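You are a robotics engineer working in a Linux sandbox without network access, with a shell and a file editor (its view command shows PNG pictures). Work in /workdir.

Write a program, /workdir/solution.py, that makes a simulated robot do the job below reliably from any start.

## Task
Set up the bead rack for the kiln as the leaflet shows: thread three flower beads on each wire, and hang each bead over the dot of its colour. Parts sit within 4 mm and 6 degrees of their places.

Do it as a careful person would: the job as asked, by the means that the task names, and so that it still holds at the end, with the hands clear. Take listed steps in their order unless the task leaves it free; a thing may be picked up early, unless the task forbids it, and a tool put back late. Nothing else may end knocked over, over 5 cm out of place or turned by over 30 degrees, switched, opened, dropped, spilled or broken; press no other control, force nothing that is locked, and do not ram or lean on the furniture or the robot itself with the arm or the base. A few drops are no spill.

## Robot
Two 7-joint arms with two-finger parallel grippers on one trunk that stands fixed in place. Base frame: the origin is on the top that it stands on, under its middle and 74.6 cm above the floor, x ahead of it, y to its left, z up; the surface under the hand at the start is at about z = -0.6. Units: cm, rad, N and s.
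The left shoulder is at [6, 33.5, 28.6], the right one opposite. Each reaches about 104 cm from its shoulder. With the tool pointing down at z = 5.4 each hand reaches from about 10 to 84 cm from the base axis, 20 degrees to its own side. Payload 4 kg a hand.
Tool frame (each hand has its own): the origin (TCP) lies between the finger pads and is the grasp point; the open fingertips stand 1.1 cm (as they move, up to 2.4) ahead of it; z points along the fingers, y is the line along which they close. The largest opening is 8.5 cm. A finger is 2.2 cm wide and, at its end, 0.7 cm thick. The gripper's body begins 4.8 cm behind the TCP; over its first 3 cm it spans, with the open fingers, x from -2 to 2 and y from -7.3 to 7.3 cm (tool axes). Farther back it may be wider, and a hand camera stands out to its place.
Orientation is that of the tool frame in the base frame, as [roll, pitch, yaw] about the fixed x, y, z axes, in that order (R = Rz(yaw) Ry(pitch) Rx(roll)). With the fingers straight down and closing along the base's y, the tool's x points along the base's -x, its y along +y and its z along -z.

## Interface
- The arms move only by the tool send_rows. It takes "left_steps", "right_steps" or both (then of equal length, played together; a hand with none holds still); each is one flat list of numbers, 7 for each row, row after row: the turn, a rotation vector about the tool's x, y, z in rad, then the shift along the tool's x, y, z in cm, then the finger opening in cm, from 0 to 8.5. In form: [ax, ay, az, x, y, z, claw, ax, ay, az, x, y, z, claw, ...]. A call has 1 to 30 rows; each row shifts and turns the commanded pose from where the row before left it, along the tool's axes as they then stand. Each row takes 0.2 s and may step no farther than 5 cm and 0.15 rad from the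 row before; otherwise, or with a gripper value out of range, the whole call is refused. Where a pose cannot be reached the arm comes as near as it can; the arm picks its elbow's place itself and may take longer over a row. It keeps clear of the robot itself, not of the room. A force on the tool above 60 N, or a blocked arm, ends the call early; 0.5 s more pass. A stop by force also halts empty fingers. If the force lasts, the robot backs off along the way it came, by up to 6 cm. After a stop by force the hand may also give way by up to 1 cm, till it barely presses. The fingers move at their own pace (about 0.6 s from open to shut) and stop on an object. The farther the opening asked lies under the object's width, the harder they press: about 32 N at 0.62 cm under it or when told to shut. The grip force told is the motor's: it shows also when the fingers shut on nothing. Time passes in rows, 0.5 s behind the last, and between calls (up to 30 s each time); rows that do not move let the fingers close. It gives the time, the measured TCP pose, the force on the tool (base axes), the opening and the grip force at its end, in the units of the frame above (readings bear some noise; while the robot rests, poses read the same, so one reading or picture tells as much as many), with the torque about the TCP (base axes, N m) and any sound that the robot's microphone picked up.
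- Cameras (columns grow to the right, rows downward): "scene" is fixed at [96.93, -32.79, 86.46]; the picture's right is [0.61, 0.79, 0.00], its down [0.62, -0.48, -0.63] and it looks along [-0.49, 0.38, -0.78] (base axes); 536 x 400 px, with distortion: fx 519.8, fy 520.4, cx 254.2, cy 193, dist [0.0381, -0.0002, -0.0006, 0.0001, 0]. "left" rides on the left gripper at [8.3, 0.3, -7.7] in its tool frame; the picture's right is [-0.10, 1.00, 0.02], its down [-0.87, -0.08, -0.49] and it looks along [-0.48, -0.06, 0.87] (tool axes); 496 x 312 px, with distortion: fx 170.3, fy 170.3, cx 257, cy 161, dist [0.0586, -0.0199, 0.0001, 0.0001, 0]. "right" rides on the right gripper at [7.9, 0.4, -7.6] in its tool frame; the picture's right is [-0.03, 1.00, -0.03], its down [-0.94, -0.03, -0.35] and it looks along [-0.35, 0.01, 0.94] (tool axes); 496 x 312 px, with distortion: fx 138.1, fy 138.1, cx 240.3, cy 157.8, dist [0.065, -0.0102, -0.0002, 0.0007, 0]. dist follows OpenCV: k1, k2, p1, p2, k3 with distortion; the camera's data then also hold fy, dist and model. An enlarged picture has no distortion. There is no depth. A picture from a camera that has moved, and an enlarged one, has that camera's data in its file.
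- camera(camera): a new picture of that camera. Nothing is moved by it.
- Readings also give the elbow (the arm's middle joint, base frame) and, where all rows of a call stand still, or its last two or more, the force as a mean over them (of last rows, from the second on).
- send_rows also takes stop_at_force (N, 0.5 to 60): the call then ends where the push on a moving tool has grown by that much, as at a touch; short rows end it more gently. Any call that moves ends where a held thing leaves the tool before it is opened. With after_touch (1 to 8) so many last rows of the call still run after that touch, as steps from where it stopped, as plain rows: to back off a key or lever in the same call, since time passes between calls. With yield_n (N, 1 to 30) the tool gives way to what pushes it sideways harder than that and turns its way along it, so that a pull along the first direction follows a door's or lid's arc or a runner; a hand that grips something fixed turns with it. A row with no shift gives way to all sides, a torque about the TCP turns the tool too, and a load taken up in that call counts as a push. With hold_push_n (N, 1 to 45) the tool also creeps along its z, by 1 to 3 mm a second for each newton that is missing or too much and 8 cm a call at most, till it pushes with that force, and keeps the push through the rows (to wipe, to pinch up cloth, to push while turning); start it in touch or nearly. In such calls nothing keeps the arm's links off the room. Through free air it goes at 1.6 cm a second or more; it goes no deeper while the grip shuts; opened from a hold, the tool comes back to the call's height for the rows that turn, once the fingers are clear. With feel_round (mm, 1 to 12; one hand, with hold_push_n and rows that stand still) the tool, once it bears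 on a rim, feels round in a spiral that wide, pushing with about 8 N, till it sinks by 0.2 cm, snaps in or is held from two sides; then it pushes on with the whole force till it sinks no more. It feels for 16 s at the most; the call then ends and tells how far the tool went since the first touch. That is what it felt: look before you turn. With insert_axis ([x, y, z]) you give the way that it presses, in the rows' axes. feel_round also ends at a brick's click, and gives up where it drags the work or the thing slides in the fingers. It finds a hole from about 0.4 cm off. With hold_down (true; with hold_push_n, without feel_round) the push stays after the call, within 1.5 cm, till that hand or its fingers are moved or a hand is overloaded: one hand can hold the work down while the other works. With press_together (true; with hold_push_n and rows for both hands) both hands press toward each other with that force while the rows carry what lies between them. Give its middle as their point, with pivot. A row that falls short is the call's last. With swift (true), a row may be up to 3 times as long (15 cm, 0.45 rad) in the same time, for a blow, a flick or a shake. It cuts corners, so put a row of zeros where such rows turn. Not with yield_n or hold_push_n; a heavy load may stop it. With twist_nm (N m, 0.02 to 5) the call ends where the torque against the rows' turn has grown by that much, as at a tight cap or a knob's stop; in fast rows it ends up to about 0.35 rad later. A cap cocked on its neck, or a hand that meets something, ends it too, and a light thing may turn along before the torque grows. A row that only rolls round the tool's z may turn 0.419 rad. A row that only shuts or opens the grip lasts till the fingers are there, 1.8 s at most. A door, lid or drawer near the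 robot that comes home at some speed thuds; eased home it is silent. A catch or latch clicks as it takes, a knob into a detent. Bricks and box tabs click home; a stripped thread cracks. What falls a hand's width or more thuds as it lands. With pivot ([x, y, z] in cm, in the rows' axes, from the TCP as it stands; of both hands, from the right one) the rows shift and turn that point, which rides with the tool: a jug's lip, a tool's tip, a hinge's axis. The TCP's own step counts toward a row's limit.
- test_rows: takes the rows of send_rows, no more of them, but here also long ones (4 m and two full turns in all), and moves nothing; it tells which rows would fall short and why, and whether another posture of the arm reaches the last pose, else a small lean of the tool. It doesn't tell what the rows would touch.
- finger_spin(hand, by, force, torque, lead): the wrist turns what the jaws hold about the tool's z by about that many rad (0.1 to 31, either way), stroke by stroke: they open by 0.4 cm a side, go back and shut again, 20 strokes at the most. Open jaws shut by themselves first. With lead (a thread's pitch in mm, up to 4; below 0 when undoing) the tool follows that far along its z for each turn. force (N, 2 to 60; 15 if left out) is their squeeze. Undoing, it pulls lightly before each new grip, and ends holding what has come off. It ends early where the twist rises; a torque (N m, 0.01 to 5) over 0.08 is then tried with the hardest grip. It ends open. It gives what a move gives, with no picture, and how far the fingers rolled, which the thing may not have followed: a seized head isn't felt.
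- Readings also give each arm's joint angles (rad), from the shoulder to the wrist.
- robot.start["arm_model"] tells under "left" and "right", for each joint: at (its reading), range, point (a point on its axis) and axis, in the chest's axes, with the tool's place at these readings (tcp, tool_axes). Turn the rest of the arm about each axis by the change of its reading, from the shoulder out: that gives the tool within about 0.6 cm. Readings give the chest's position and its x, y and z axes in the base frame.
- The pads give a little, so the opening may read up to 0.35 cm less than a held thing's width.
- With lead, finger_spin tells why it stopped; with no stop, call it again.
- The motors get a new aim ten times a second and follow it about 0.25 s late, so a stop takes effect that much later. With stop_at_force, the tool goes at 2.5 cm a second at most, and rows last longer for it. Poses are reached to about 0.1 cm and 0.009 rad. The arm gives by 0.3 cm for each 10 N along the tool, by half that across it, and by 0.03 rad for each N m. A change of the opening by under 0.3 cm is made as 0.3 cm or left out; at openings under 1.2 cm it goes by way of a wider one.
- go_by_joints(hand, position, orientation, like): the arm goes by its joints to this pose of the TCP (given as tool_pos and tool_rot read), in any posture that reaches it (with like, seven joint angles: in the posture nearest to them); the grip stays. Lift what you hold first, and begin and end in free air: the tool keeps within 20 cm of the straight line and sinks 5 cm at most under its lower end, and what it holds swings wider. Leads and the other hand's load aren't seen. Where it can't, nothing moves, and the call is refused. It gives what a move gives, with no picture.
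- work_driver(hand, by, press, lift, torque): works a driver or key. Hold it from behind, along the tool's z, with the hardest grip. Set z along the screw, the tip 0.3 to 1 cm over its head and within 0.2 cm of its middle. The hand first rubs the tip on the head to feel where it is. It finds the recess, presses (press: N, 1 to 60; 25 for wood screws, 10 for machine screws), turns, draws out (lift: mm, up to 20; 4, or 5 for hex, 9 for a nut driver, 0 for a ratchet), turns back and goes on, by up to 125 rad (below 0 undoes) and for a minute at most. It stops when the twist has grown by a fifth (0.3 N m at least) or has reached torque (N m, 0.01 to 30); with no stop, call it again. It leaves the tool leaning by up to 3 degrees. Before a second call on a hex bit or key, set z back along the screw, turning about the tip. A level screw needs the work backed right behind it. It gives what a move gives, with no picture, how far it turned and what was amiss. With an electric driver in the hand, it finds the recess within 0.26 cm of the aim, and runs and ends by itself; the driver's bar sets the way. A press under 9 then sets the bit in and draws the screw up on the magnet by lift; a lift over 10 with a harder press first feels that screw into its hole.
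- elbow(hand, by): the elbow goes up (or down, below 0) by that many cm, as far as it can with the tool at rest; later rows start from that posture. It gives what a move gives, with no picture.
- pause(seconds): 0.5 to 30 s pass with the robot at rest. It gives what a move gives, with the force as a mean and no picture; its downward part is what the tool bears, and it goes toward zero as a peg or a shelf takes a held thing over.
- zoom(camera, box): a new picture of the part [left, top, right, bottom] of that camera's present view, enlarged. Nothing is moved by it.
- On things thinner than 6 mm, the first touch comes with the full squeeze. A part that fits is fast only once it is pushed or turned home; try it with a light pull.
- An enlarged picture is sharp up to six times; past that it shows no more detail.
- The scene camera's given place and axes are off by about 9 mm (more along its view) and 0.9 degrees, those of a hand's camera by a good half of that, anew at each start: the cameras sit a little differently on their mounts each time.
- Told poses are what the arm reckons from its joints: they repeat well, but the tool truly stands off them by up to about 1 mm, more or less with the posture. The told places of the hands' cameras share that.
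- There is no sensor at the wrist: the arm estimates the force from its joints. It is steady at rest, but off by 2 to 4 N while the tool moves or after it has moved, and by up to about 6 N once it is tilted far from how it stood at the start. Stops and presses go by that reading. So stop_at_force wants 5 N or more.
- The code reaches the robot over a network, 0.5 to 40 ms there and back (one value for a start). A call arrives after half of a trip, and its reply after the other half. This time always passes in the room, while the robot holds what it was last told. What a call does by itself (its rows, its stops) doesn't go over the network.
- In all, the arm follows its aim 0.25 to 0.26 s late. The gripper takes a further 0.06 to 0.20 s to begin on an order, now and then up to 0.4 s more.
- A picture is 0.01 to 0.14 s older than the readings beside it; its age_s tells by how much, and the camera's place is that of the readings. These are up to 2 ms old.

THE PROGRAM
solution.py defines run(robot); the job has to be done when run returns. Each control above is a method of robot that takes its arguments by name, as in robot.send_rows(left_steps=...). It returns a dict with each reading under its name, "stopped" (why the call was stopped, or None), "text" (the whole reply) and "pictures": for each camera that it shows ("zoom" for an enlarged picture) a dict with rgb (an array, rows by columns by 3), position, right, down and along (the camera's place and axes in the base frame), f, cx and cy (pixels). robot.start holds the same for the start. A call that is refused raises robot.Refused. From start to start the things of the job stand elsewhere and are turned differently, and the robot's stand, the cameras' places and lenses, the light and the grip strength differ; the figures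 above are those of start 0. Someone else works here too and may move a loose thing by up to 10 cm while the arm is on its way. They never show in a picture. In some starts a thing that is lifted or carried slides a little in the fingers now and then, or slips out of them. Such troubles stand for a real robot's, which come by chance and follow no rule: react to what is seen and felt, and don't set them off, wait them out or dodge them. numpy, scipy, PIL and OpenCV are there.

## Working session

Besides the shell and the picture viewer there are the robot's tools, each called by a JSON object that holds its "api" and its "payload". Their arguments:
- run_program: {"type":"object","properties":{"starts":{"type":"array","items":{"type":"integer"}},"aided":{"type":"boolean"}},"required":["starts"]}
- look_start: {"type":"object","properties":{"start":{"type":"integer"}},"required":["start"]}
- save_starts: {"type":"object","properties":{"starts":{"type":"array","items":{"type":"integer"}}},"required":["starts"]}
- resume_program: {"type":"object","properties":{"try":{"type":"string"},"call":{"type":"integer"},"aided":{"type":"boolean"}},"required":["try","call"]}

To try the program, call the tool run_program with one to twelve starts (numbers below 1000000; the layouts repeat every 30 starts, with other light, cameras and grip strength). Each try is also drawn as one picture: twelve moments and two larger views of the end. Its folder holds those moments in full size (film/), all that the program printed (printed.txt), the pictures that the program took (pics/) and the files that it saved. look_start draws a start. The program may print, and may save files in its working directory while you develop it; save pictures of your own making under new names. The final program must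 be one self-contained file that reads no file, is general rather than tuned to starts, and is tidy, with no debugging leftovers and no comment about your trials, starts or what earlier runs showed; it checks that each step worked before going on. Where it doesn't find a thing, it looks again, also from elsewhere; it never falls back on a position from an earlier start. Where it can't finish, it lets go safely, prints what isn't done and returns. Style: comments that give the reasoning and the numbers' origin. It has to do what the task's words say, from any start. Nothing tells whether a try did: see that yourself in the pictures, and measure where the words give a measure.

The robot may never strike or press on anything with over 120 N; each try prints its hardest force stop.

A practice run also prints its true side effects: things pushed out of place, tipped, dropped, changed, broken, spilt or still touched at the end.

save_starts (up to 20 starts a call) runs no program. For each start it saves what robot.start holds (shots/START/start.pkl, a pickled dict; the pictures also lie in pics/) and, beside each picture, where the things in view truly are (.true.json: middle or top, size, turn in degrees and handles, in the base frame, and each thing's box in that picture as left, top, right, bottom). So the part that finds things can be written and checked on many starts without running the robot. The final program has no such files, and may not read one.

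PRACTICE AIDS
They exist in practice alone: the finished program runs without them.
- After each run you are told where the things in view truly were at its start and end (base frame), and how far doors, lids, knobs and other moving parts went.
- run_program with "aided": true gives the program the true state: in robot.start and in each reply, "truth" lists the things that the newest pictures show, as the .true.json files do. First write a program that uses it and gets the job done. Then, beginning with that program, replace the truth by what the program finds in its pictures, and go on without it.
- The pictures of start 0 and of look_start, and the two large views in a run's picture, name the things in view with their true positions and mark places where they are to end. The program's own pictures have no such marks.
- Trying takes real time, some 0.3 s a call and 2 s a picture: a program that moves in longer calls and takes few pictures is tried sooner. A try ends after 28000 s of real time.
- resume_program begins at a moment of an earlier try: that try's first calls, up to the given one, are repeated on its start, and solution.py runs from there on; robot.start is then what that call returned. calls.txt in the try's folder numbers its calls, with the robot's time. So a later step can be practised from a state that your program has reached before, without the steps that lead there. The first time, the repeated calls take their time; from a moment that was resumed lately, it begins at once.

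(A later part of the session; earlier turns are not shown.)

```bash
cd /workdir && cat src/50_job.py
```

```text
HOVER = 3.5             # above a grip, the fingertips clear the part and the camera sees it
WIRE_GRIP = 3.3         # from the wire's middle: three beads beside the fingers then balance it
WIRE_SLOPE = np.pi / 3  # beads slide down this surely, and the other hand still comes from above
WIRE_SPARE = 1.15       # of opening, which should not be under the 1.2 cm that the jaws set well
WIRE_DEPTHS = 0.6, 0.35, 0.08   # of the fingertips past its middle; the last is for a bare top
BEAD_WIDE = 2.83        # 2.9 over the petals' tips, 2.76 over their flanks
BEAD_SPARE = 0.9        # of opening: four times what a bead's measured place errs by on each side
IN_PLACE = 0.17         # leaves over half of the 4 mm allowed to the error of measuring


class Job(Bench):
    """The left hand holds a wire aslant, and the right hand threads the beads on it. The wire is
    then laid in its notches, where the beads are slid over their dots."""

    def __init__(self, robot):
        super().__init__(robot)
        self.mishaps = (Setback, robot.Refused)
        self.trouble = None     # where a part was last missed
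        self.suspects = []      # parts that may have stayed where they were, but need measuring

    # --- Taking and letting go

    def take(self, hand, part, options, width, spare):
        """Grips a part by the best of these poses, after a last look at it from close by.
        The fingers come with this much to spare or, where there is no room for that, with less."""
        def approach(opening):
            hand.asked = opening
            return self.go(hand, options, HOVER, hand_boxes(opening, width), [part])

        landmark = part.at(part.landmark)
        eyes = [pos + HOVER * UP + axes @ hand.mount[0] for _, pos, axes in options]
        blocked = hidden(landmark, np.reshape(eyes, (-1, 3)), self.obstacles([part]))
        options = [(cost + 3 * blind, *pose) for (cost, *pose), blind in zip(options, blocked)]
        try:
            pos, axes = approach(width + spare)
        except NoWay:
            pos, axes = approach(width + 0.6)
        picture = hand.look(landmark, min(part.reach, 7) + 1.2)
        seen, riders = part.fitted([picture], self.palette, *part.play()), self.riders(part)
        # If it was just missed here and then found here again, it is only hidden from this side.
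        confirmed = np.linalg.norm(self.trouble - part.centre) < 0.4
        self.trouble, self.suspects = part.centre, [part] * (part in self.parts)
        self.forget(part, *riders)
        if seen.match < part.sure_close:
            if not confirmed:
                raise Setback(f"a {part.name} is not where it was")
            seen = part
        spin = seen.axes @ part.axes.T
        pos, axes = seen.centre + spin @ (pos - part.centre), spin @ axes
        hand.settle(pos + (HOVER - 1) * overhead(axes), axes)
        # A bare wire is so low that the fingertips have to feel for the board.
        extra = 0.4 * (pos[2] - fingertip(width) < self.floor(pos) + 0.15 and axes[2, 2] < -0.999)
        if hand.feel(pos - hand.pos - extra * UP, 0.5) > 0.3 + extra:
            raise Setback(f"the fingers met something beside a {part.name}")
        if abs(hand.grip(0) - width) > 0.15 + 0.1 * width:
            raise Setback(f"the fingers did not close on a {part.name}")
        hand.hold([seen, *sorted(riders, key=lambda bead: bead.centre @ axes[:, 0])])
        hand.load_width, self.suspects = hand.opening, []
        # The jaws have centred it and turned it square to them. Its axis is taken to point to
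        # the camera's side, or for a bead upward.
        own = hand.load[0]
        axis = unit(own.axis * [1, 0, 1]) * np.sign(own.axis @ [1, 0, -1])
        hand.load[0] = own.posed(own.centre * [1, 0, 1], frame(axis, np.cross([0, 1, 0], axis)))

    def remeasure(self, hand, pictures, slide, pivot):
        """Finds the held part anew: between the pads it can slide two ways and pivot. The
        pictures tell those apart poorly, so the simplest account that fits about as well is taken."""
        part, *riders = hand.held()
        shifts = hand.axes.T[::2]
        fits = [part.fitted(pictures, self.palette, *freedom) for freedom in (
            [0.1 * shifts], [slide * shifts], [slide * shifts, pivot * hand.axes[:, 1]])]
        part = next(fit for fit in fits if fit.match > max(each.match for each in fits) - 0.07)
        if part.match > part.sure_close:
            hand.hold([part, *riders])
        return part.match > part.sure_close

    def release(self, hand, opening):
        """Opens the fingers and draws them clear. Gives the part as it was let go."""
        parts, hand.load = hand.held(), []
        self.parts += parts
        self.trouble = hand.pos
        hand.grip(opening)
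        hand.move_by(HOVER * UP)
        return parts[0]

    def strain(self, hand, pos, axes):
        """What a pose costs: turning the wrist, and putting the camera out over the board's
        edge, where jars stand about."""
        _, heading, outward = hand.posture(pos, axes)
        camera = self.board.local(pos + axes @ hand.mount[0])[:2]
        overhang = max(0, *(np.abs(camera - BOARD_MIDDLE) - BOARD_HALF))
        return 0.4 * abs(heading - outward) + 0.2 * overhang

    def lengthwise_grips(self, hand, part, places, depths, width=0.0):
        """Poses with the pads along a part, at one of these places (counted towards the camera's
        side) and the fingertips one of these depths past its landmark. The first of each is best."""
        options = []
        for way, lean in product((part, part.reversed()), (0, 0.15, -0.15, 0.3, -0.3, 0.45, -0.45)):
            axes = way.axes * [1, -1, -1] @ turn([0, lean, 0])
            awkward = 5 * abs(lean) + self.strain(hand, part.centre, axes)
            for place, depth in product(places, depths):
                tips = way.at(place * way.AXIS + way.landmark) + depth * axes[:, 2]
                cost = awkward + 2 * abs(place - places[0]) + 5 * (1 - depth / depths[0])
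                options.append((cost, tips - fingertip(width) * axes[:, 2], axes))
        return options

    def free_places(self, hand):
        """Poses that hold the load level just above a free spot of the board, best a handy one."""
        part = hand.load[0]
        lean = np.arctan2(part.axis[2], part.axis[0])
        if isinstance(part, Bead):
            # Leaning farther would bring the cameras down to the board. A bead tips back on its
            # face from up to 65 degrees, so it does the rest by itself.
            lean = np.clip(wrap(lean + np.pi / 2 - 0.3, np.pi) + 0.3, -0.5, 0.75)
        body = np.vstack([block((-1.1, 1.1), 0, fingertip(hand.opening)),
                          *(each.body() for each in hand.load)])
        things, options = KDTree(self.obstacles()[:, :2]), []
        for spot in self.board.place(block((-32, 37), (-5, 13), 0, step=3)):
            cost = 0.15 * np.linalg.norm(spot - self.board.at(-15, 10)) + 20 * (not self.handy(spot))
            if isinstance(part, Wire):      # that is for the left hand
                cost = 0.3 * np.linalg.norm(spot - self.station())
            for heading in np.arange(12) * np.pi / 6 if self.floor(spot) < spot[2] + 0.1 else ():
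                axes = downward(self.board.angle + heading, lean)
                pos = np.r_[(spot - axes @ part.centre)[:2], spot[2] + 0.25 - (body @ axes[2]).min()]
                room = things.query(pos[:2] + body[::3] @ axes[:2].T)[0].min()
                if room > 1:        # with 3.2 cm all round it can be gripped again from any side
                    options.append((cost + 4 * max(3.2 - room, 0) + self.strain(hand, pos, axes),
                                    pos, axes))
        return options

    def set_down(self, hand):
        pos, _ = self.go(hand, self.free_places(hand), 1.5, hand_boxes(hand.opening + 1.2, 0))
        hand.feel(pos - hand.pos)
        part = self.release(hand, hand.opening + 1.2)
        if not self.inspect(part, hand):
            raise Setback(f"a {part.name} did not stay where it was laid")

    def drag(self, part):
        """Draws a lying part that is too hemmed in for a grip into the open, by shut fingers
        pressed on its top. The pads hold better than the board does."""
        hand = self.free_hand(part.centre)
        body, things = part.body(), KDTree(self.obstacles([part])[:, :2])

        def ease(way):
            gaps = [things.query((body + share * way)[:, :2])[0].min() for share in np.arange(1, 9) / 8]
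            return np.prod(np.minimum(gaps, 0.5)) * min(gaps[-1], 4) / (20 + np.linalg.norm(way))

        way = max((length * level(self.rack.angle + heading * np.pi / 16)
                   for length, heading in product((4, 8, 13), range(32))), key=ease)
        top, options = np.r_[part.centre[:2], body[:, 2].max()], []
        for heading, lean in product(self.rack.angle + np.arange(12) * np.pi / 6, (0, 0.3, -0.3)):
            axes = downward(heading, lean)
            options.append((10 * abs(lean) + self.strain(hand, top, axes),
                            top - fingertip(0) * axes[:, 2], axes))
        hand.asked, self.trouble = 0, part.centre
        self.forget(part)
        self.go(hand, options, 1.0, ignoring=[part])
        self.suspects = [part.posed(part.centre + way)]
        hand.feel(part.centre - top - UP)
        hand.send(hand.rows(hand.path([(hand.pos + way, hand.axes)], 0.08)), hold_push_n=TOUCH_N)
        hand.move_by(HOVER * UP)
        raise Setback(f"a {part.name} had to be drawn into the open")

    # --- Plates

    def seat_of(self, side):
        middle = self.rack.at(side * SLOT_U, 0, FOOT_TOP + PLATE_HIGH / 2)
        return Plate("wood", self.rack.scale, middle, frame(self.rack.v))

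    def seated(self, plate, side):
        seat = self.seat_of(side)
        return (np.all(np.abs((plate.centre - seat.centre) @ seat.axes) < [0.5, 0.4, 0.25])
                and np.all(np.abs(plate.axis @ seat.axes[:, 1:]) < 0.04))

    def seat_plate(self, side):
        if any(self.seated(plate, side) for plate in self.all(Plate)):
            return
        hand = next((hand for hand in (self.left, self.right) if hand.load), None)
        hand = hand or self.take_plate(side)
        if isinstance(hand.load[0], FallenPlate):
            hand = self.hand_over(hand)
        self.lower_plate(hand, side)
        plate = self.inspect(self.release(hand, 2.5), hand)
        if not plate or not self.seated(plate, side):
            raise Setback("a plate does not stand in its slot")

    def take_plate(self, side):
        """Picks up the nearest plate that can be had, and gives the hand that has it."""
        self.search(spot_plates, {"wood": 2}, self.trouble)
        plates = sorted((plate for plate in self.all(Plate) if not self.seated(plate, -side)),
                        key=lambda plate: np.linalg.norm(plate.centre - self.rack.origin))
        for plate in plates:
            for hand in self.hands_for(plate.centre):
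                with suppress(NoWay):
                    if isinstance(plate, FallenPlate):
                        self.take_by_edges(hand, plate)
                    else:
                        self.take_by_faces(hand, plate, (0, 2.5, -2.5))
                    return hand
        for plate in self.all(FallenPlate):
            self.drag(plate)
        self.forget(*plates)
        raise Setback("no plate is to be had")

    def take_by_faces(self, hand, plate, places):
        # At best the pads reach as far again past the notches' bottoms as those are deep.
        grips = self.lengthwise_grips(hand, plate, places, (2 * NOTCH_DEEP, 1.6, 0.55))
        self.take(hand, plate, grips, PLATE_THICK * plate.scale, 1.5)

    def take_by_edges(self, hand, plate):
        """Grips a fallen plate between two notches, if it can with those to the other hand's side."""
        width = PLATE_HIGH * plate.scale
        grips = [(cost + 2 * (hand.side * axes[:, 0] @ plate.axis > 0), pos, axes)
                 for place in (2.5, -2.5) for cost, pos, axes in
                 self.lengthwise_grips(hand, plate, [place], (1.1, 0.6), width)]
        self.take(hand, plate, grips, width, 1.2)
        if hand.axes[:, 0] @ plate.axis < 0:
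            hand.load = [hand.load[0].reversed()]

    def hand_over(self, giver):
        """A plate can go in its slot only when held by its faces. So it is shown to the other hand
        notches first, each hand leaning 45 degrees to its own side. Gives that other hand."""
        taker, options = self.other(giver), []
        for u, askew in product((-14, -7, 0, 7, 14), np.arange(-5, 6) * 0.2):
            toward = level(taker.side * np.pi / 2 + askew)
            pos, axes = giver.pose_for(self.board.at(u, 12, 12),
                                       frame(np.cross(toward, UP), UP - toward))
            if giver.reaches(pos - 7 * axes[:, 2], axes):       # it has to draw back from there
                options.append((3 * abs(askew) + 0.3 * abs(pos[1]), pos, axes))
        self.go(giver, options, pace=0.6)
        plate = giver.held()[0]
        plate = Plate(plate.stuff, plate.scale, plate.centre, frame(plate.axis, plate.axes[:, 1]))
        self.take_by_faces(taker, plate, (-3.2, 3.2))
        giver.load = []
        giver.grip(giver.opening + 1.2)
        giver.move_by(-7 * giver.axes[:, 2])
        return taker

    def lower_plate(self, hand, side):
        def pose(way):
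            return hand.pose_for(self.seat_of(side).centre, frame(way * self.rack.v))

        above = RIM_TOP - FOOT_TOP + 0.5
        _, axes = self.go(hand, [(self.strain(hand, *pose(way)), *pose(way)) for way in (1, -1)],
                          above + 1.5)
        self.check_foot(hand)
        self.remeasure(hand, [hand.look(hand.held()[0].at(Plate.landmark), 12)], 1.5, 0.25)
        pos, axes = pose(np.sign(axes[:, 0] @ self.rack.v))
        hand.settle(pos + above * UP, axes)
        hand.feel(-(above + 0.6) * UP, 0.15)
        # The rim would stop it 1 cm short. Below that the slot narrows, and a plate that is
        # a degree askew wedges there, so it is pushed on with a slight twisting to and fro.
        if 0.15 < hand.pos[2] - pos[2] < 0.8:
            twists = 0.025 * np.sin(np.linspace(0, 4 * np.pi, 17))
            places = np.linspace(hand.pos, pos - 0.3 * UP, len(twists))
            hand.send(hand.rows([(place, turn(twist * UP) @ axes)
                                 for place, twist in zip(places, twists)]), stop_at_force=20)

    # --- Beads

    def loose(self, colour=None):
        return [bead for bead in self.all(Bead, colour)
                if not any(wire.carries(bead) for wire in self.all(Wire))]

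    def bead_grips(self, hand, bead):
        """Poses that grip a bead across its petals, so that the hole stays free. Upright, deep
        and in the middle of the pads is best."""
        if any(wire.covers(bead) for wire in self.all(Wire)):
            return []
        headings, rolls = self.rack.angle + np.arange(24) * np.pi / 12, [0]
< truncated lines 271-401 >
...try:
                self.take(hand, wire, grips, 2 * WIRE_RADIUS * wire.scale, WIRE_SPARE)
            except NoWay:
                continue
            self.set_down(hand)
            raise Setback("a wire had to be laid in the open")
        self.forget(wire)
        raise Setback("a wire cannot be gripped where it seems to lie")

    def shed_beads(self, end):
        """Lets the beads on one side of the left hand's fingers slide off the wire, gently: that
        end is dipped to the board, where they stop, and then drawn out of them."""
        left = self.left
        wire, *beads = left.load
        staying = [bead for bead in beads if end * bead.centre[0] < 0]
        if staying == beads:
            return

        def dipped(pos, axes, slope=0.8):
            point, tilted = wire.at([end * wire.reach, 0, 0]), axes @ turn([0, -end * slope, 0])
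            return np.r_[(pos + axes @ point)[:2], self.board.origin[2] + 1.1] - tilted @ point, tilted

        boxes, points = hand_boxes(left.opening, 0), self.surroundings(left)
        pos, axes = self.go(left, [(cost, *pose) for cost, *pose in self.free_places(left)
                                   if left.reaches(*dipped(*pose))
                                   and self.clearance(boxes, *dipped(*pose), points) > 1])
        left.follow([dipped(pos, axes, slope) for slope in np.linspace(0.2, 0.8, 13)], 0.3)
        self.trouble = left.held()[0].at([end * wire.reach, 0, 0])
        left.load = [wire, *staying]
        left.move_by(3 * UP - 8 * end * axes @ wire.axis, 0.1)

    def offer_wire(self):
        """Holds the wire up for threading, unless it already is."""
        wire = self.left.held()[0]
        if wire.axis[2] < np.sin(WIRE_SLOPE - 0.2):
            options = []
            for heading in np.arange(-2.0, -0.7, 0.15):
                axis = np.cos(WIRE_SLOPE) * level(heading) + np.sin(WIRE_SLOPE) * UP
                middle = self.station() - axis * wire.reach * wire.scale
                askew = abs(heading - bearing(-self.board.u))
                options.append((askew, *self.left.pose_for(middle, frame(axis))))
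            self.go(self.left, options, pace=0.6)

    def thread(self):
        """Puts the right hand's bead over the tip of the left hand's wire, and lets it slide down."""
        left, right = self.left, self.right
        wire, *riders = left.held()
        tip, gripped = Tip(wire.stuff, wire.scale, wire.centre, wire.axes), right.load[0]

        def before_tip(gap):
            middle = tip.at([tip.reach + BEAD_THICK / 2 + gap, 0, 0])
            return right.pose_for(middle, frame(tip.axis, np.cross(tip.axis, UP)))

        # The camera cannot tell a bead that slid sideways in the fingers from one that slid
        # forward, which is harmless. So half of what it sees is believed, then all, then none.
        for trust in (0.5, 1, 0):
            self.go(right, [(0, *before_tip(3.2))])
            picture = right.look(tip.at([tip.reach + 1.5, 0, 0]), 5)
            tip = tip.fitted([picture], self.palette, tip.axes.T[::2] * [[3], [1]],
                             [0.2 * left.axes[:, 1]])
            bead = gripped.posed(right.pos + right.axes @ gripped.centre, right.axes @ gripped.axes)
            seen = bead.fitted([picture], self.palette, right.axes.T[:2] * [[1.2], [0.3]])
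            slid = (seen.centre - bead.centre) @ right.axes[:, 0]
            if not tip.found or seen.match < seen.sure_close or abs(slid) > 0.8:
                raise Setback("the bead or the wire has shifted in the fingers")
            right.load = [gripped.posed(gripped.centre + [trust * slid, 0, 0])]
            right.settle(*before_tip(0.9))
            # It goes 3.5 cm past the tip, which keeps the tip 2 cm short of the palm.
            if right.feel(-5.7 * tip.axis, 0.4) < 2.5 and not left.has_lost_load():
                break
            right.follow([before_tip(3.2)])
        else:
            raise Setback("the bead does not go over the wire's tip")
        if np.linalg.norm(tip.at([10, 0, 0]) - wire.at([10, 0, 0])) > 0.6:      # twice the error
            left.hold([wire.posed(tip.centre, tip.axes), *riders])
        right.load = []
        right.grip(right.opening + 1.2)
        right.move_by(8 * tip.axis)

    def has_arrived(self, colour):
        """Whether a new bead has come down the offered wire. It should rest on the fingers,
        1.1 cm from the grip, or on the bead before it."""
        left = self.left
        wire, *riders = left.held()
        first = (1.1 - left.load[0].centre[0] / left.load[0].axis[0]) / wire.scale + BEAD_THICK / 2
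        beads = [Bead(stuff, wire.scale, wire.at([first + index * BEAD_THICK, 0, 0]), wire.axes)
                 for index, stuff in enumerate([*(bead.stuff for bead in riders), colour])]
        seen = beads[-1].fitted([left.look(beads[-1].centre, 3.5)], self.palette,
                                wire.axes.T * [[1.5], [0.5], [0.5]], [0.3 * wire.axes[:, 1]])
        self.trouble = wire.at([wire.reach, 0, 0])
        if seen.match > seen.sure_close:
            left.hold([wire, *beads])
        return seen.match > seen.sure_close

    def hang_wire(self, row):
        """Lays the left hand's wire in a row's notches, and sees what it carries."""
        left, count = self.left, len(self.left.load) - 1

        def pose():
            goal = self.notches(row)
            return left.pose_for(goal.centre + 0.1 * UP, goal.axes)

        self.go(left, [(0, *pose())], HOVER, pace=0.6)
        self.check_foot(left)
        pos, axes = pose()
        left.settle(pos + (NOTCH_DEEP + 0.3) * UP, axes)
        left.feel(pos - left.pos)
        self.release(left, 1.4)
        self.measure_row(row, count)

    def string_row(self, row):
        """Threads a wire and hangs it. Each round does what is next as things then stand."""
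        left = self.left
        for _ in range(24):
            if self.strung(row):
                return
            if left.load and not self.threadable(left.load, row):
                self.hang_wire(row)     # on the rack it can be gripped properly
            wire = None if left.load else self.next_wire(row)
            done = [bead.stuff for bead in self.riders(wire) + left.load[1:]]
            wanted = [colour for colour in self.order(row) if colour not in done]
            if not all(map(self.loose, wanted)):
                if left.load:
                    self.hang_wire(row)     # to search with both hands
                raise Setback("a bead is missing")
            choice = [min(((self.effort(bead), np.linalg.norm(bead.centre - self.rack.origin), bead)
                           for bead in self.loose(colour)), key=lambda rated: rated[:2])
                      for colour in wanted]
            awkward = [bead for effort, _, bead in choice if effort]
            if awkward:
                self.make_handy(awkward[0], row)
            elif wire:
                self.take_wire(wire, row)
            elif wanted:
                self.offer_wire()
                self.take_bead(self.right, choice[0][2])
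                self.thread()
                if not self.has_arrived(wanted[0]):
                    self.hang_wire(row)
                    raise Setback("a bead did not come down the wire")
            else:
                self.hang_wire(row)
        raise Setback("the beads keep getting out of hand")

    # --- Spacing the beads on the rack

    def measure_row(self, row, count=3):
        """Notes the hung wire and its beads as a new picture shows them. If that lacks any of
        them, it looks again from other sides."""
        goal, pictures = self.notches(row), []
        for _ in range(3):
            pictures.append(self.look(self.left, goal.outline(), 11.5, pictures, self.parts))
            wire = goal.fitted(pictures[-1:], self.palette, goal.axes.T[:2] * [[3], [0.5]], [0.04 * UP])
            beads = wire.beads_on(pictures[-1:], self.palette, count)
            self.forget(self.wire_in(row), *self.riders(self.wire_in(row)))
            if wire.found:
                self.note(wire, *beads)
                if len(beads) >= count:
                    return
        self.trouble = goal.centre
        raise Setback("a wire does not hang with its beads")

    def slide(self, place, way, width, lift):
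        """Grips what is at a place on the rack, and moves it along its wire. Lifted just clear
        of what it rests on, it drags nothing along."""
        hand = self.left
        hand.asked = width + 0.65       # any wider, and a finger would brush the next row's beads
        grips = self.lengthwise_grips(hand, self.notches(0).posed(place), [0], [0.55])
        pos, axes = self.go(hand, grips, 2.5, ignoring=self.parts)
        hand.settle(pos + 2.5 * UP, axes)
        if hand.feel(pos - hand.pos, 0.5) < 0.3 and abs(hand.grip(width - 0.6) - width) < 0.3:
            hand.move_by(lift * UP)
            hand.feel(way, 0.5)
            hand.move_by(-lift * UP / 2)
        hand.grip(width + 0.65)
        hand.move_by(HOVER * UP)

    def space_row(self, row):
        """Slides beads, and the wire if it has shifted, until a picture shows all in place."""
        scale, u = self.rack.scale, self.rack.u
        thick, wall = BEAD_THICK * scale, (SLOT_U - PLATE_THICK / 2) * scale
        for _ in range(16):
            if not self.strung(row):
                raise Setback("the beads hang in the wrong order")
            wire = self.wire_in(row)
            beads = sorted(self.riders(wire), key=lambda bead: bead.centre @ u)
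            drift, *places = [(part.centre - self.rack.origin) @ u for part in (wire, *beads)]
            drift *= abs(drift) > IN_PLACE
            # Beads go by the wire's middle, as they will ride along when the wire is put right.
            errors = drift + DOT_PITCH[0] * scale * np.array([-1, 0, 1]) - places
            faces = np.r_[-wall - thick / 2, places, wall + thick / 2]
            gaps = np.diff(faces) - thick
            # No step is so long that it could drag the wire's end (2 cm beyond) off a plate.
            steps = np.clip(errors, np.maximum(-2 - drift, -gaps[:3]), np.minimum(2 - drift, gaps[1:]))
            index = np.abs(steps).argmax()
            if abs(drift) > 0.9 or drift and abs(steps[index]) <= IN_PLACE:
                widest = faces[gaps.argmax():][:2].mean()
                self.slide(wire.centre + (widest - drift) * u, -drift * u, 2 * WIRE_RADIUS, 0.2)
            elif abs(steps[index]) > IN_PLACE:
                # The fingers are wider than a bead, so they stand off from a close neighbour.
                aside = 0.85 * (int(gaps[index] < 1) - int(gaps[index + 1] < 1))
                place = beads[index].centre + aside * u
                place += (wire.centre - place) @ self.rack.v / 2 * self.rack.v
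                self.slide(place, steps[index] * u, BEAD_WIDE * scale, BEAD_SAG)
            elif np.abs(errors).max() <= IN_PLACE:
                return
            self.measure_row(row)
        raise Setback("the beads do not come to rest over their dots")

    # --- The whole job

    def survey(self):
        self.calibrate()
        self.trouble = self.board.at(-20, -4)       # the plates are set out right of the foot

    def find_wires(self):
        """Measures the wires in the three grooves of their rest, from the same two pictures."""
        guesses = [Wire("steel", self.board.scale,
                        self.board.at(*REST_MIDDLE + [0, groove * REST_PITCH], WIRE_RESTING),
                        frame(-self.board.u)) for groove in (-1, 0, 1)]
        pictures = []
        for _ in range(2):
            outline = np.vstack([wire.outline() for wire in guesses])
            pictures.append(self.look(self.left, outline, 11.5, pictures))
        for guess in guesses:
            wire = guess.fitted(pictures, self.palette, guess.axes.T[:2] * [[2.8], [0.6]], [0.04 * UP])
            if wire.found:
                self.note(wire)

    def make_row(self, row):
        if not self.all(Wire) and not self.left.load:
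            self.find_wires()
        if not self.strung(row):
            self.search(spot_wires, {"steel": 3}, self.trouble)
            self.search(spot_beads, dict.fromkeys(COLOURS, 3), self.trouble)
            self.string_row(row)
        else:
            self.measure_row(row)
        self.space_row(row)

    def recover(self):
        """After a setback: writes off what was dropped, draws empty hands clear, and lays down
        a bead. A plate, or the left hand's wire, is kept, and its step goes on from there."""
        lost = []
        for hand in (self.right, self.left):
            if hand.has_lost_load():
                self.trouble, lost, hand.load = hand.pos, hand.load, []
        for hand in (self.right, self.left):
            if not hand.load and hand.pos[2] < 28:
                if hand.asked < hand.opening - 0.2:
                    hand.grip(hand.opening + 1)
                hand.move_by(-5.5 * hand.axes[:, 2])    # also off the tip of a wire
            elif hand.load and isinstance(hand.load[0], Bead if hand is self.left else (Bead, Wire)):
                self.set_down(hand)
        if lost and isinstance(lost[0], Bead) and self.left.load:
            self.has_arrived(lost[0].stuff)     # it may have been over the tip already
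        if lost and isinstance(lost[0], Wire):      # it may have dropped into the notches
            self.suspects = [self.notches(row) for row in range(3) if not self.wire_in(row)
                             and np.linalg.norm(self.notches(row).centre - self.trouble) < 12]
        while self.suspects:
            self.inspect(self.suspects.pop())

    def persist(self, step, *arguments):
        """Does a step, taking it up again after setbacks. Tells whether it got done."""
        for _ in range(10):
            try:
                step(*arguments)
                return True
            except self.mishaps as setback:
                print(f"Setback: {setback}.")
                with suppress(*self.mishaps):
                    self.recover()
        return False

    def withdraw(self):
        for hand in (self.right, self.left):
            if hand.load:
                self.set_down(hand)
            self.park(hand)


def run(robot):
    job = Job(robot)
    rows = list(enumerate(("near", "middle", "far")))
    steps = [("finding the rack", job.survey),
             ("the left plate", job.seat_plate, 1), ("the right plate", job.seat_plate, -1),
             *((f"the {name} wire", job.make_row, row) for row, name in rows),
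             *((f"the last check of the {name} wire", job.make_row, row) for row, name in rows[:2])]
    while steps and job.persist(*steps[0][1:]):
        steps.pop(0)
    if job.rack and not job.persist(job.withdraw):
        steps.append(("clearing the hands",))
    print("Not done: " + ", ".join(step[0] for step in steps) if steps else "The rack is set up.")
```

```bash
cd /workdir && sed -n 268,404p src/50_job.py
```

```text
        if any(wire.covers(bead) for wire in self.all(Wire)):
            return []
        headings, rolls = self.rack.angle + np.arange(24) * np.pi / 12, [0]
        if not bead.flat:
            rolls = [0, 0.15, -0.15]
            headings = bearing(bead.axis) + np.add.outer([0, np.pi], rolls).ravel()
        options = []
        for heading, roll, lean in product(headings, rolls, (0, 0.15, -0.15, 0.3, -0.3, 0.5, -0.5, 0.7)):
            axes = downward(heading, lean) @ turn([roll, 0, 0])
            cost = (6 * (abs(lean) + abs(roll)) + 5 * abs(axes[:, 1] @ bead.axis)
                    + self.strain(hand, bead.centre, axes))
            for depth, aside in product((0.5, 0.25, 0), (0, 0.6, -0.6)):
                pos = bead.centre - axes @ [aside, 0, fingertip(BEAD_WIDE) - depth * bead.scale]
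                options.append((cost + 4 * (0.5 - depth) + 6 * abs(aside), pos, axes))
        return options

    def take_bead(self, hand, bead):
        self.take(hand, bead, self.bead_grips(hand, bead), BEAD_WIDE * bead.scale, BEAD_SPARE)

    def best_grip(self, hand, bead):
        boxes = hand_boxes(BEAD_WIDE * bead.scale + BEAD_SPARE, BEAD_WIDE * bead.scale)
        return next(self.ranked(hand, self.bead_grips(hand, bead), boxes,
                                self.obstacles([bead]), GRIP_ROOM), None)

    def station(self):
        """Where the wire's tip is held for threading: in front of the foot, so that nothing can
        fall on the rack, and to its left, so that the right hand has room. The left wrist (35 cm
        farther left) stays within its room, and the wire's other end 4.5 cm above the board."""
        tip = self.board.at(12, 10.5, 4.5 + WIRE_LONG * np.sin(WIRE_SLOPE))
        return np.minimum(tip, [np.inf, ELBOW_ROOM - 38, np.inf])

    def handy(self, place):
        """Whether the right hand can fetch from here, upright, while the left holds the wire."""
        return (place[1] < self.station()[1] - 10
                and 28 < np.linalg.norm((place - self.right.shoulder)[:2]) < 69.5)

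    def effort(self, bead):
        """0 for a bead that can be threaded from where it lies, 1 if it has to be laid ready
        first, 2 if it cannot be gripped as things stand."""
        grip = self.best_grip(self.right, bead)
        if grip and bead.flat and self.handy(bead.centre) and grip[1][2, 2] < -np.cos(0.2):
            return 0
        return 1 if grip or self.best_grip(self.left, bead) else 2

    def make_handy(self, bead, row):
        """Lays a bead ready for threading, or else clears the way to it."""
        if self.left.load and not (self.handy(bead.centre) and self.best_grip(self.right, bead)):
            self.hang_wire(row)
        for hand in self.hands_for(bead.centre):
            try:
                self.take_bead(hand, bead)
            except NoWay:
                continue
            self.set_down(hand)
            return
        wires = [wire for wire in self.all(Wire) if wire.hinders(bead) and self.row_of(wire) is None]
        free = [later for later in range(row, 3) if not self.wire_in(later)]
        if self.left.load or not wires or not free:
            self.drag(bead)
        self.take_wire(max(wires, key=lambda wire: wire.hinders(bead)), row)
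        self.hang_wire(free[0])

    # --- Wires

    def riders(self, part):
        return list(filter(part.carries, self.all(Bead))) if isinstance(part, Wire) else []

    def order(self, row):
        """A row's colours as they are threaded: the first bead ends up at the left."""
        return self.palette.pattern[row][::-1]

    def notches(self, row):
        """A wire as it should hang. Its axis points right, to the end that beads go on by."""
        middle = self.rack.at(0, (row - 1) * DOT_PITCH[1], WIRE_HUNG)
        return Wire("steel", self.rack.scale, middle, frame(-self.rack.u))

    def row_of(self, wire):
        """The row in whose notches a wire hangs, if any."""
        for row in range(3):
            goal = self.notches(row)
            if (np.all(np.abs((wire.centre - goal.centre) @ goal.axes) < [3.5, 0.6, 0.8])
                    and abs(wire.axis @ goal.axis) > np.cos(0.1)):
                return row
        return None

    def wire_in(self, row):
        return next((wire for wire in self.all(Wire) if self.row_of(wire) == row), None)

    def strung(self, row):
        beads = sorted(self.riders(self.wire_in(row)), key=self.notches(row).along)
        return [bead.stuff for bead in beads] == self.order(row)

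    def next_wire(self, row):
        """Of the wires that lie uppermost, that begun for this row, else that most in the way."""
        done = [self.wire_in(other) for other in range(3) if self.strung(other)]
        wires = [wire for wire in self.all(Wire) if wire not in done]
        if not wires:
            raise Setback("a wire is nowhere to be seen")
        blocked = [bead for bead in self.loose()
                   if any(wire.hinders(bead) for wire in wires) and self.effort(bead) == 2]
        return max(wires, key=lambda wire: (
            not any(other.covers(wire) for other in wires), self.row_of(wire) == row,
            len(self.riders(wire)), sum(map(wire.hinders, blocked)), wire.centre @ self.board.v))

    def threadable(self, load, row):
        """Whether a wire and its beads, given in tool axes, are held as threading needs it:
        square, well between the pads, behind its middle and behind beads in the right order."""
        wire, beads = load[0], sorted(load[1:], key=lambda bead: bead.centre[0])
        depth = fingertip(0) - wire.centre[2] + wire.centre[0] * wire.axis[2] / wire.axis[0]
        return (abs(wire.axis[2]) < 0.2 and depth > 0.25 and wire.centre[0] > WIRE_GRIP - 1.1
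                and all(bead.centre[0] > 0 for bead in beads)
                and [bead.stuff for bead in beads] == self.order(row)[:len(beads)])

    def take_wire(self, wire, row):
        """Grips a wire, if possible fit for threading."""
        load = [wire, *self.riders(wire)]
        places = [-WIRE_GRIP, *np.linspace(-5.7, 5.7, 20)]      # all lie between the plates
        grips = [(cost + 15 * (not self.threadable([each.seen_from(*pose) for each in load], row)), *pose)
                 for cost, *pose in self.lengthwise_grips(self.left, wire, places, WIRE_DEPTHS)]
        try:
            self.take(self.left, wire, grips, 2 * WIRE_RADIUS * wire.scale, WIRE_SPARE)
        except NoWay:
            self.fetch_wire(wire)
        if len(load) > 1 and self.threadable(self.left.load, row):
            self.offer_wire()       # this gathers the beads at the fingers
        elif len(load) > 1:
            self.shed_beads(1)
            self.shed_beads(-1)

    def fetch_wire(self, wire):
        """Lays a wire that has rolled somewhere awkward in the open, by any hand and any grip."""
        for hand in self.hands_for(wire.centre):
            grips = self.lengthwise_grips(hand, wire, [0, *np.arange(-9.5, 10)], WIRE_DEPTHS)
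            try:
                self.take(hand, wire, grips, 2 * WIRE_RADIUS * wire.scale, WIRE_SPARE)
            except NoWay:
                continue
```

```bash
cd /workdir && cat src/40_bench.py
```

```text
class Bench:
    """What is known to stand where, and the means to move and look about among it."""

    def __init__(self, robot):
        readings = dict(robot.start)
        self.left, self.right = Hand(robot, "left", readings), Hand(robot, "right", readings)
        self.scene = Camera(robot, "scene")
        self.board = self.rack = self.palette = None    # the board stays; the foot might be moved
        self.first_sight = None     # the camera and picture that showed the foot first
        self.parts = []         # all that have been seen and are in no hand
        self.duds = []          # what looked like a part from afar, and was none

    def all(self, kind, stuff=None):
        return [part for part in self.parts if isinstance(part, kind) and stuff in (None, part.stuff)]

    def other(self, hand):
        return self.left if hand is self.right else self.right

    # --- Room for the hands

    def floor(self, points):
        """The height of the bench, board or foot under these points."""
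        on_board = np.all(np.abs(self.board.local(points)[..., :2] - BOARD_MIDDLE) < BOARD_HALF, -1)
        on_foot = np.all(np.abs(self.rack.local(points)[..., :2]) < FOOT_HALF, axis=-1)
        height = np.where(on_foot, FOOT_TOP, np.where(on_board, 0, -BOARD_THICK))
        return self.board.origin[2] + self.board.scale * height

    def obstacles(self, ignoring=()):
        """Points on the edges and tops of all that stands on the bench."""
        def outline(middle, half, height):
            points = block(*np.column_stack([-half, half]), height)
            return points[np.any(np.abs(points[:, :2]) > half - 0.1, axis=1)] + [*middle, 0]

        board = [outline(BOARD_MIDDLE, BOARD_HALF, 0)]
        foot = [outline([0, 0], FOOT_HALF, FOOT_TOP)]
        for side in (-1, 1):
            board.append(outline(REST_MIDDLE + [side * REST_BAR_U, 0], REST_BAR_HALF, REST_TOP))
            foot.append(outline([side * SLOT_U, 0], RIM_HALF, RIM_TOP))
        # The leaflet is taken to stand as near as it can: right behind the board, or behind the
        # part that is to be picked up. A roof from its top edge keeps the hands from going behind it.
        span = -LEAFLET_SPAN, LEAFLET_SPAN
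        leaflet = np.vstack([block(span, 0, (0, LEAFLET_HIGH), step=1.5),
                             block(span, (-30, 0), LEAFLET_HIGH, step=4)])
        front = min([LEAFLET_FRONT, *(self.board.local(part.centre)[1] - 2 for part in ignoring)])
        leaflet[:, 1] += front - LEAFLET_LEAN * (leaflet[:, 2] + BOARD_THICK)
        return np.vstack([self.board.place(np.vstack([*board, leaflet])),
                          self.rack.place(np.vstack(foot)),
                          *(part.body() for part in self.parts if part not in ignoring)])

    def surroundings(self, hand, ignoring=()):
        """All that this hand has to keep clear of now: also the other hand and its load."""
        other = self.other(hand)
        held = [part for part in other.held() if not any(map(part.coincides, ignoring))]
        return np.vstack([self.obstacles(ignoring), *(each.body() for each in (other, *held))])

    def clearance(self, boxes, pos, axes, points):
        """The gap between a hand and the points; below zero if it would meet floor or wall."""
        corners = np.where(block((0, 1), (0, 1), (0, 1), step=1), boxes[:, 1:], boxes[:, :1])
        corners = pos + corners @ axes.T
        if (np.any(corners[..., 2] < self.floor(corners) + 0.05)
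                or np.any(np.abs(self.board.local(corners)[..., 0]) > BENCH_END)):
            return -1.0
        local = (points - pos) @ axes
        local = local[np.all(np.abs(local - [2, 0, -14]) < [10, 10, 19], axis=1)][:, None]
        outside = np.maximum(np.maximum(boxes[:, 0] - local, local - boxes[:, 1]), 0)
        return np.linalg.norm(outside, axis=2).min(initial=2.0)

    def route(self, hand, pos, axes, points, then=()):
        """Poses that lead up, across and down to this one (and allow those that come then),
        or None. It tries the direct way, a higher one, and two that turn over the board's middle."""
        boxes = hand_boxes(hand.asked, hand.asked)
        start, start_axes = hand.pos, hand.axes
        lowest = np.vstack([[0, 0, fingertip(0)], *(part.body() for part in hand.load)])

        def above(place, turned, least=0.0):
            """At travelling height, and drawn in a little where the arm is at full stretch."""
            height = self.board.origin[2] + CLEAR_HEIGHT - (lowest @ turned[2]).min()
            place = np.r_[place[:2], max(place[2], height, least)]
            span = hand.span(place, turned)
            return place - unit(span * [1, 1, 0]) * max(np.linalg.norm(span) - 71.5, 0)

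        rise, fall = above(start, start_axes), above(pos, axes)
        high = max(rise[2], fall[2]) + 3
        ways = [[(rise, start_axes), (fall, axes)],
                [(above(start, start_axes, high), start_axes), (above(pos, axes, high), axes)]]
        for v in (6, -3):
            via = self.board.at(np.clip(self.board.local((start + pos) / 2)[0], -15, 15), v, 22)
            ways.append([(rise, start_axes), (via, start_axes), (via, axes), (fall, axes)])
        for across in ways:
            poses = [*across, (pos, axes)]
            needed = 0.5 * min(self.clearance(boxes, *pose, points) for pose in across)
            crossing = hand.path(across)[len(hand.path(across[:1])):]
            if (all(self.clearance(boxes, *pose, points) >= needed for pose in crossing)
                    and all(self.clearance(boxes, *pose, points) > 0 for pose in across[1:])
                    and hand.can_follow(hand.path([*poses, *then]))):
                return poses
        return None

    def ranked(self, hand, options, boxes, points, roomy):
        """Of (cost, place, axes), those that the hand reaches and has room for, cheapest first.
        Each centimetre of room that is lacking costs 10."""
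        queue = [(cost, False, index) for index, (cost, _, _) in enumerate(options)]
        heapify(queue)
        while queue:
            cost, checked, index = heappop(queue)
            _, pos, axes = options[index]
            if checked:
                yield pos, axes
            elif hand.reaches(pos, axes):
                gap = self.clearance(boxes, pos, axes, points)
                if gap > roomy / 6:
                    heappush(queue, (cost + 10 * max(roomy - gap, 0), True, index))

    def go(self, hand, options, hover=0.0, boxes=None, ignoring=(), pace=1.0):
        """Goes to the best of the poses that can be had, or to hover above it; gives that pose."""
        if not self.other(hand).load:
            self.park(self.other(hand))
        points = self.surroundings(hand, ignoring)
        boxes = hand_boxes(hand.asked, hand.asked) if boxes is None else boxes
        roomy = GRIP_ROOM if hover else 2.0
        for pos, axes in islice(self.ranked(hand, options, boxes, points, roomy), 60):
            poses = self.route(hand, pos + hover * overhead(axes), axes, points, [(pos, axes)])
            if poses:
                hand.follow(poses, pace)
                return pos, axes
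        raise NoWay(f"the {hand.name} hand finds no way to where it is needed")

    def park(self, hand):
        """Ahead of its shoulder and higher than the leaflet, a hand is out of the other's way."""
        height = self.board.origin[2] + LEAFLET_HIGH + 4
        pos, axes = np.r_[hand.shoulder[:2] + [38, 7 * hand.side], height], downward(0)
        if np.linalg.norm(hand.pos - pos) > 2:
            poses = self.route(hand, pos, axes, self.surroundings(hand))
            if poses:
                hand.follow(poses)
            else:
                with suppress(Setback):     # as high as it gets, for the joints' way sags
                    hand.move_by((pos - hand.pos) * UP)
            if not poses or hand.joints[1] < 0 or abs(hand.joints[2]) > 0.6:
                hand.straighten(pos, axes)
            if np.linalg.norm(hand.pos - pos) > 2:
                hand.follow([(pos, axes)])

    # --- Looking

    def look(self, hand, outline, radius, earlier=(), ignoring=()):
        """A picture of these points, from as nearly above as is handy, with nothing in the way,
        and from another side than the earlier pictures."""
        target = outline.mean(0)
        eye, camera_axes = corrected(*hand.mount, hand.correction)
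        half_view = 0.9 * np.array(hand.lens["rgb"].shape[1::-1]) / 2 / hand.lens["f"]
        points = self.obstacles(ignoring)
        here, wound = hand.pos, hand.posture(hand.pos, hand.axes)[1]
        lowest = max(self.board.origin[2] + CLEAR_HEIGHT + 2.5, target[2] + 6)
        # A second view that is shifted along a long thing tells nothing of its height.
        spread = np.cov(outline.T)
        telling = np.eye(3) - spread / (np.trace(spread) + 25)
        options = []
        for heading, lean in product(self.rack.angle + np.arange(12) * np.pi / 6, (0, 0.4, -0.4)):
            axes = downward(heading, lean)
            slants = block((-0.1, 0.5), (-0.8, 0.8), step=0.2) - [np.tan(lean), 0]
            sights = UP + slants @ [level(heading), level(heading + np.pi / 2)]
            blocked = hidden(target, target + sights, points)
            alike = [np.linalg.norm((unit(sights) - unit(old.eye - target)) @ telling, axis=1)
                     for old in earlier]
            turning = abs(hand.posture(target + 15 * UP, axes)[1] - wound) / 0.7
            for height in lowest + np.array([0, 6, 13]):
                eyes = target + sights * (height + axes[2] @ eye - target[2])
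                rays = (outline - eyes[:, None]) @ axes
                local = rays @ camera_axes
                # The fingers hide what lies more than 33 degrees to their side.
                shown = (np.all(np.abs(local[..., :2]) < half_view * local[..., 2:], axis=2)
                         & (rays[..., 0] > -0.65 * rays[..., 2])).mean(1)
                places = eyes - axes @ eye
                seconds = np.maximum(np.linalg.norm(places - here, axis=1) / 22, turning)
                costs = (seconds + 30 * (1 - shown) + 6 * np.sum(slants ** 2, axis=1) + 4 * blocked
                         + 3 * abs(lean) + 0.1 * (height - lowest)
                         + sum(30 * np.maximum(0.32 - gap, 0) for gap in alike))
                options += [(cost, pos, axes) for cost, pos in zip(costs, places) if cost < 25]
        self.go(hand, options)
        return hand.look(target, radius)

    def hands_for(self, place):
        """The empty hands, first that which is better placed: 45 cm from the shoulder is best."""
        return sorted((hand for hand in (self.left, self.right) if not hand.load),
                      key=lambda hand: abs(np.linalg.norm((place - hand.shoulder)[:2]) - 45))

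    def free_hand(self, place):
        if self.left.load and self.right.load:
            raise Setback("no hand is free")
        return self.hands_for(place)[0]

    def inspect(self, guess, hand=None):
        """Measures a part from two sides, if need be from a third, and notes it if it is there."""
        hand = hand or self.free_hand(guess.centre)
        self.forget(guess)
        pictures = []
        for _ in range(3):
            pictures.append(self.look(hand, guess.outline(), guess.reach + 1.5, pictures))
            if len(pictures) > 1:
                part = guess.fitted(pictures, self.palette, *guess.doubt())
                # What lies far from the guess may reach out of the pictures.
                framed = np.linalg.norm((part.centre - guess.centre)[:2]) < 3 or len(pictures) > 2
                if framed and part.credible(self.floor(part.centre)):
                    part = part.settled(self.floor(part.centre), pictures, self.palette)
                    self.note(part, *part.beads_on(pictures, self.palette))
                    return part
                if part.match < 0.6 * part.sure:
                    break
                guess = part
        return None

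    def forget(self, *parts):
        self.parts = [part for part in self.parts if part not in parts]

    def note(self, *parts):
        self.forget(*(known for known in self.parts if any(map(known.coincides, parts))))
        self.parts += parts

    def sweeps(self, near):
        """Pictures of the whole bench: by the scene camera, by the hands from the nearest spot
        on, and by the hands again from between those spots."""
        yield [self.scene.look(self.board.at(u, 2), 19) for u in (-40, -14, 14, 40)]
        for spots in (block((-42, 42), (-7, 12), 0, step=21), block((-50, 50), (-14, 18), 0, step=20)):
            for spot in sorted(self.board.place(spots), key=lambda spot: np.linalg.norm(spot - near)):
                with suppress(NoWay):
                    yield [self.look(self.free_hand(spot), spot + 10 * np.roll(circle(8), 2, 1), 14)]

    def search(self, spot, counts, near):
        """Looks for parts with the spotting function, until so many of each stuff are accounted
        for or the whole bench has been seen."""
        def lacking():
            return [stuff for stuff, count in counts.items()
                    if sum(part.stuff == stuff for part in self.parts + held) < count]

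        held, sweeps = self.left.held() + self.right.held(), self.sweeps(near)
        earlier = len(self.duds)
        while lacking() and (pictures := next(sweeps, None)):
            # A few duds are enough for one view, and two for one place in one search.
            enough = len(self.duds) + 2 + len(lacking())
            for guess in sorted(spot(pictures, self.palette, self.board, self.rack),
                                key=lambda guess: sum(map(guess.coincides, self.duds))):
                # A guess is only sure of its line of sight.
                known = [part.posed(pictures[0].onto(part.centre, guess.centre[2]))
                         for part in self.parts + held]
                if (guess.stuff in lacking() and len(self.duds) < enough
                        and sum(map(guess.coincides, self.duds[earlier:])) < 2
                        and not any(part.coincides(guess, 2.0) for part in known)):
                    self.duds.append(guess)
                    with suppress(NoWay):
                        if self.inspect(guess):
                            self.duds.pop()

    # --- Finding the foot, and with it the cameras' true places

    def find_foot(self):
        """A first idea of the foot, good to 2 cm. It is the middle of the work, ahead of the robot."""
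        middle = np.array([46.0, 0.0, FOOT_TOP])
        for attempt in range(3):
            for camera in (self.scene, self.right, self.left):
                picture = camera.look(middle, 22)
                rack, _ = find_dots(picture, middle, 30, 0.15)
                if rack:
                    self.first_sight = self.first_sight or (camera, picture)
                    return rack
            # Clear the scene camera's view, and then bring a hand's camera over the middle.
            for hand in (self.left, self.right):
                aside = 5 if attempt and hand is self.right else 36
                hand.follow([(np.array([44, aside * hand.side, 30]), downward(0))])
        raise Setback("the foot of the rack is nowhere to be seen")

    def sight_dots(self, camera):
        picture = camera.look(self.rack.top, 8.5)
        return picture, find_dots(picture, self.rack.top, 12, 0.05)[1]

    def feel_foot(self, hand):
        """The height of the foot's top, by touching it with shut fingers."""
        top = self.rack.top + fingertip(0) * UP
        hand.asked = 0
        hand.follow([(top + 7 * UP, hand.axes), (top + 2.2 * UP, hand.axes)])
        touched = hand.feel(-4.4 * UP, 0.15)
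        height = hand.pos[2] - fingertip(0)
        hand.asked = 8.5
        hand.move_by(10 * UP)
        if not touched:
            raise Setback("the foot was not where it seemed to be")
        return height

    def calibrate(self):
        """The hands' cameras may sit a centimetre off their told places. Seeing the dots from
        several sides and heights, and feeling the foot, pins down both them and the rack."""
        self.board = self.rack = self.find_foot()
        sightings, heights = {self.scene: [self.sight_dots(self.scene)]}, {}
        self.park(self.left)
        self.park(self.right)
        sightings[self.scene].append(self.sight_dots(self.scene))       # a hand may have hidden them
        for hand in (self.left, self.right):
            outward = bearing(self.rack.origin - hand.shoulder)
            sightings[hand] = []
            # Roll of the wrist, height, and where the foot lies in the tool's x and y.
            for roll, z, x, y in ((1.2, 20, 1, 0), (1.2, 13.5, 4, -7), (0, 13.5, 3, 9),
                                  (0, 13.5, 3, -9), (-1.3, 13.5, 4, 6), (-1.3, 9, 3, -2)):
                axes = downward(outward + hand.roll_sense * roll)
                pos = self.rack.origin + z * UP - axes @ [x, y * hand.roll_sense, 0]
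                with suppress(NoWay):
                    self.go(hand, [(0, pos, axes)])
                    sightings[hand].append(self.sight_dots(hand))
            if sum(bool(spots) for _, spots in sightings[hand]) < 3:
                raise Setback(f"the {hand.name} camera does not make out the dots")
            heights[hand] = self.feel_foot(hand)
            self.board = self.rack = adjust(self.rack, sightings, heights)
        hues = [[spots[dot][4:6] for seen in sightings.values() for _, spots in seen if dot in spots]
                for dot in range(9)]
        self.palette = Palette(np.array([np.median(own, axis=0) for own in hues]))
        for camera, seen in sightings.items():
            woods = [spot[6:] for _, spots in seen for spot in spots.values()]
            camera.cast += np.median(woods, axis=0) + self.palette.grey if woods else 0
        # The board is known by where the foot stood on it before anyone could move that.
        camera, picture = self.first_sight
        before, _ = find_dots(picture.correct(camera.correction), self.rack.top, 20, 0.15)
        if before and np.linalg.norm(before.origin - self.rack.origin) > 1.2:
            self.board = self.rack.moved(before.origin, before.angle)

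    def check_foot(self, hand):
        """Follows the foot if it has been nudged or moved, going by those of its dots that show."""
        top, dots = self.rack.top, self.rack.dots() @ [1, 1j, 0]
        seen = round_spots(hand.look(top, 8.5), top, 10, 0.06)[:, :2] @ [1, 1j]
        dot, spot = np.nonzero(np.abs(dots[:, None] - seen) < 1.5)
        if len(dot) >= 2 and np.median(np.abs(dots[dot] - seen[spot])) < 0.2:
            return      # as near as the dots are measured
        for camera in (hand, self.scene) if len(dot) < 7 else ():
            rack, _ = find_dots(camera.look(top, 18), top, 20, 0.12)
            # Unless it has been calibrated, the scene camera errs by up to 3 cm.
            if rack and (np.linalg.norm(rack.origin - self.rack.origin)
                         > (1.2 if camera.correction.any() else 4)):
                self.move_rack(rack.origin, rack.angle)
                raise Setback("the foot has been moved")
        if len(dot) >= 3:
            before, after = dots[dot] - top @ [1, 1j, 0], seen[spot]
            angle = np.angle(np.vdot(before - before.mean(), after))
            middle = after.mean() - before.mean() * np.exp(1j * angle)
            self.move_rack([middle.real, middle.imag], self.rack.angle + angle)

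    def move_rack(self, middle, angle):
        old, self.rack = self.rack, self.rack.moved(middle, angle)
        for part in self.parts:
            if np.all(np.abs(old.local(part.centre)[:2]) < FOOT_HALF):
                part.centre = self.rack.place(old.local(part.centre))
                part.axes = turn((angle - old.angle) * UP) @ part.axes
```

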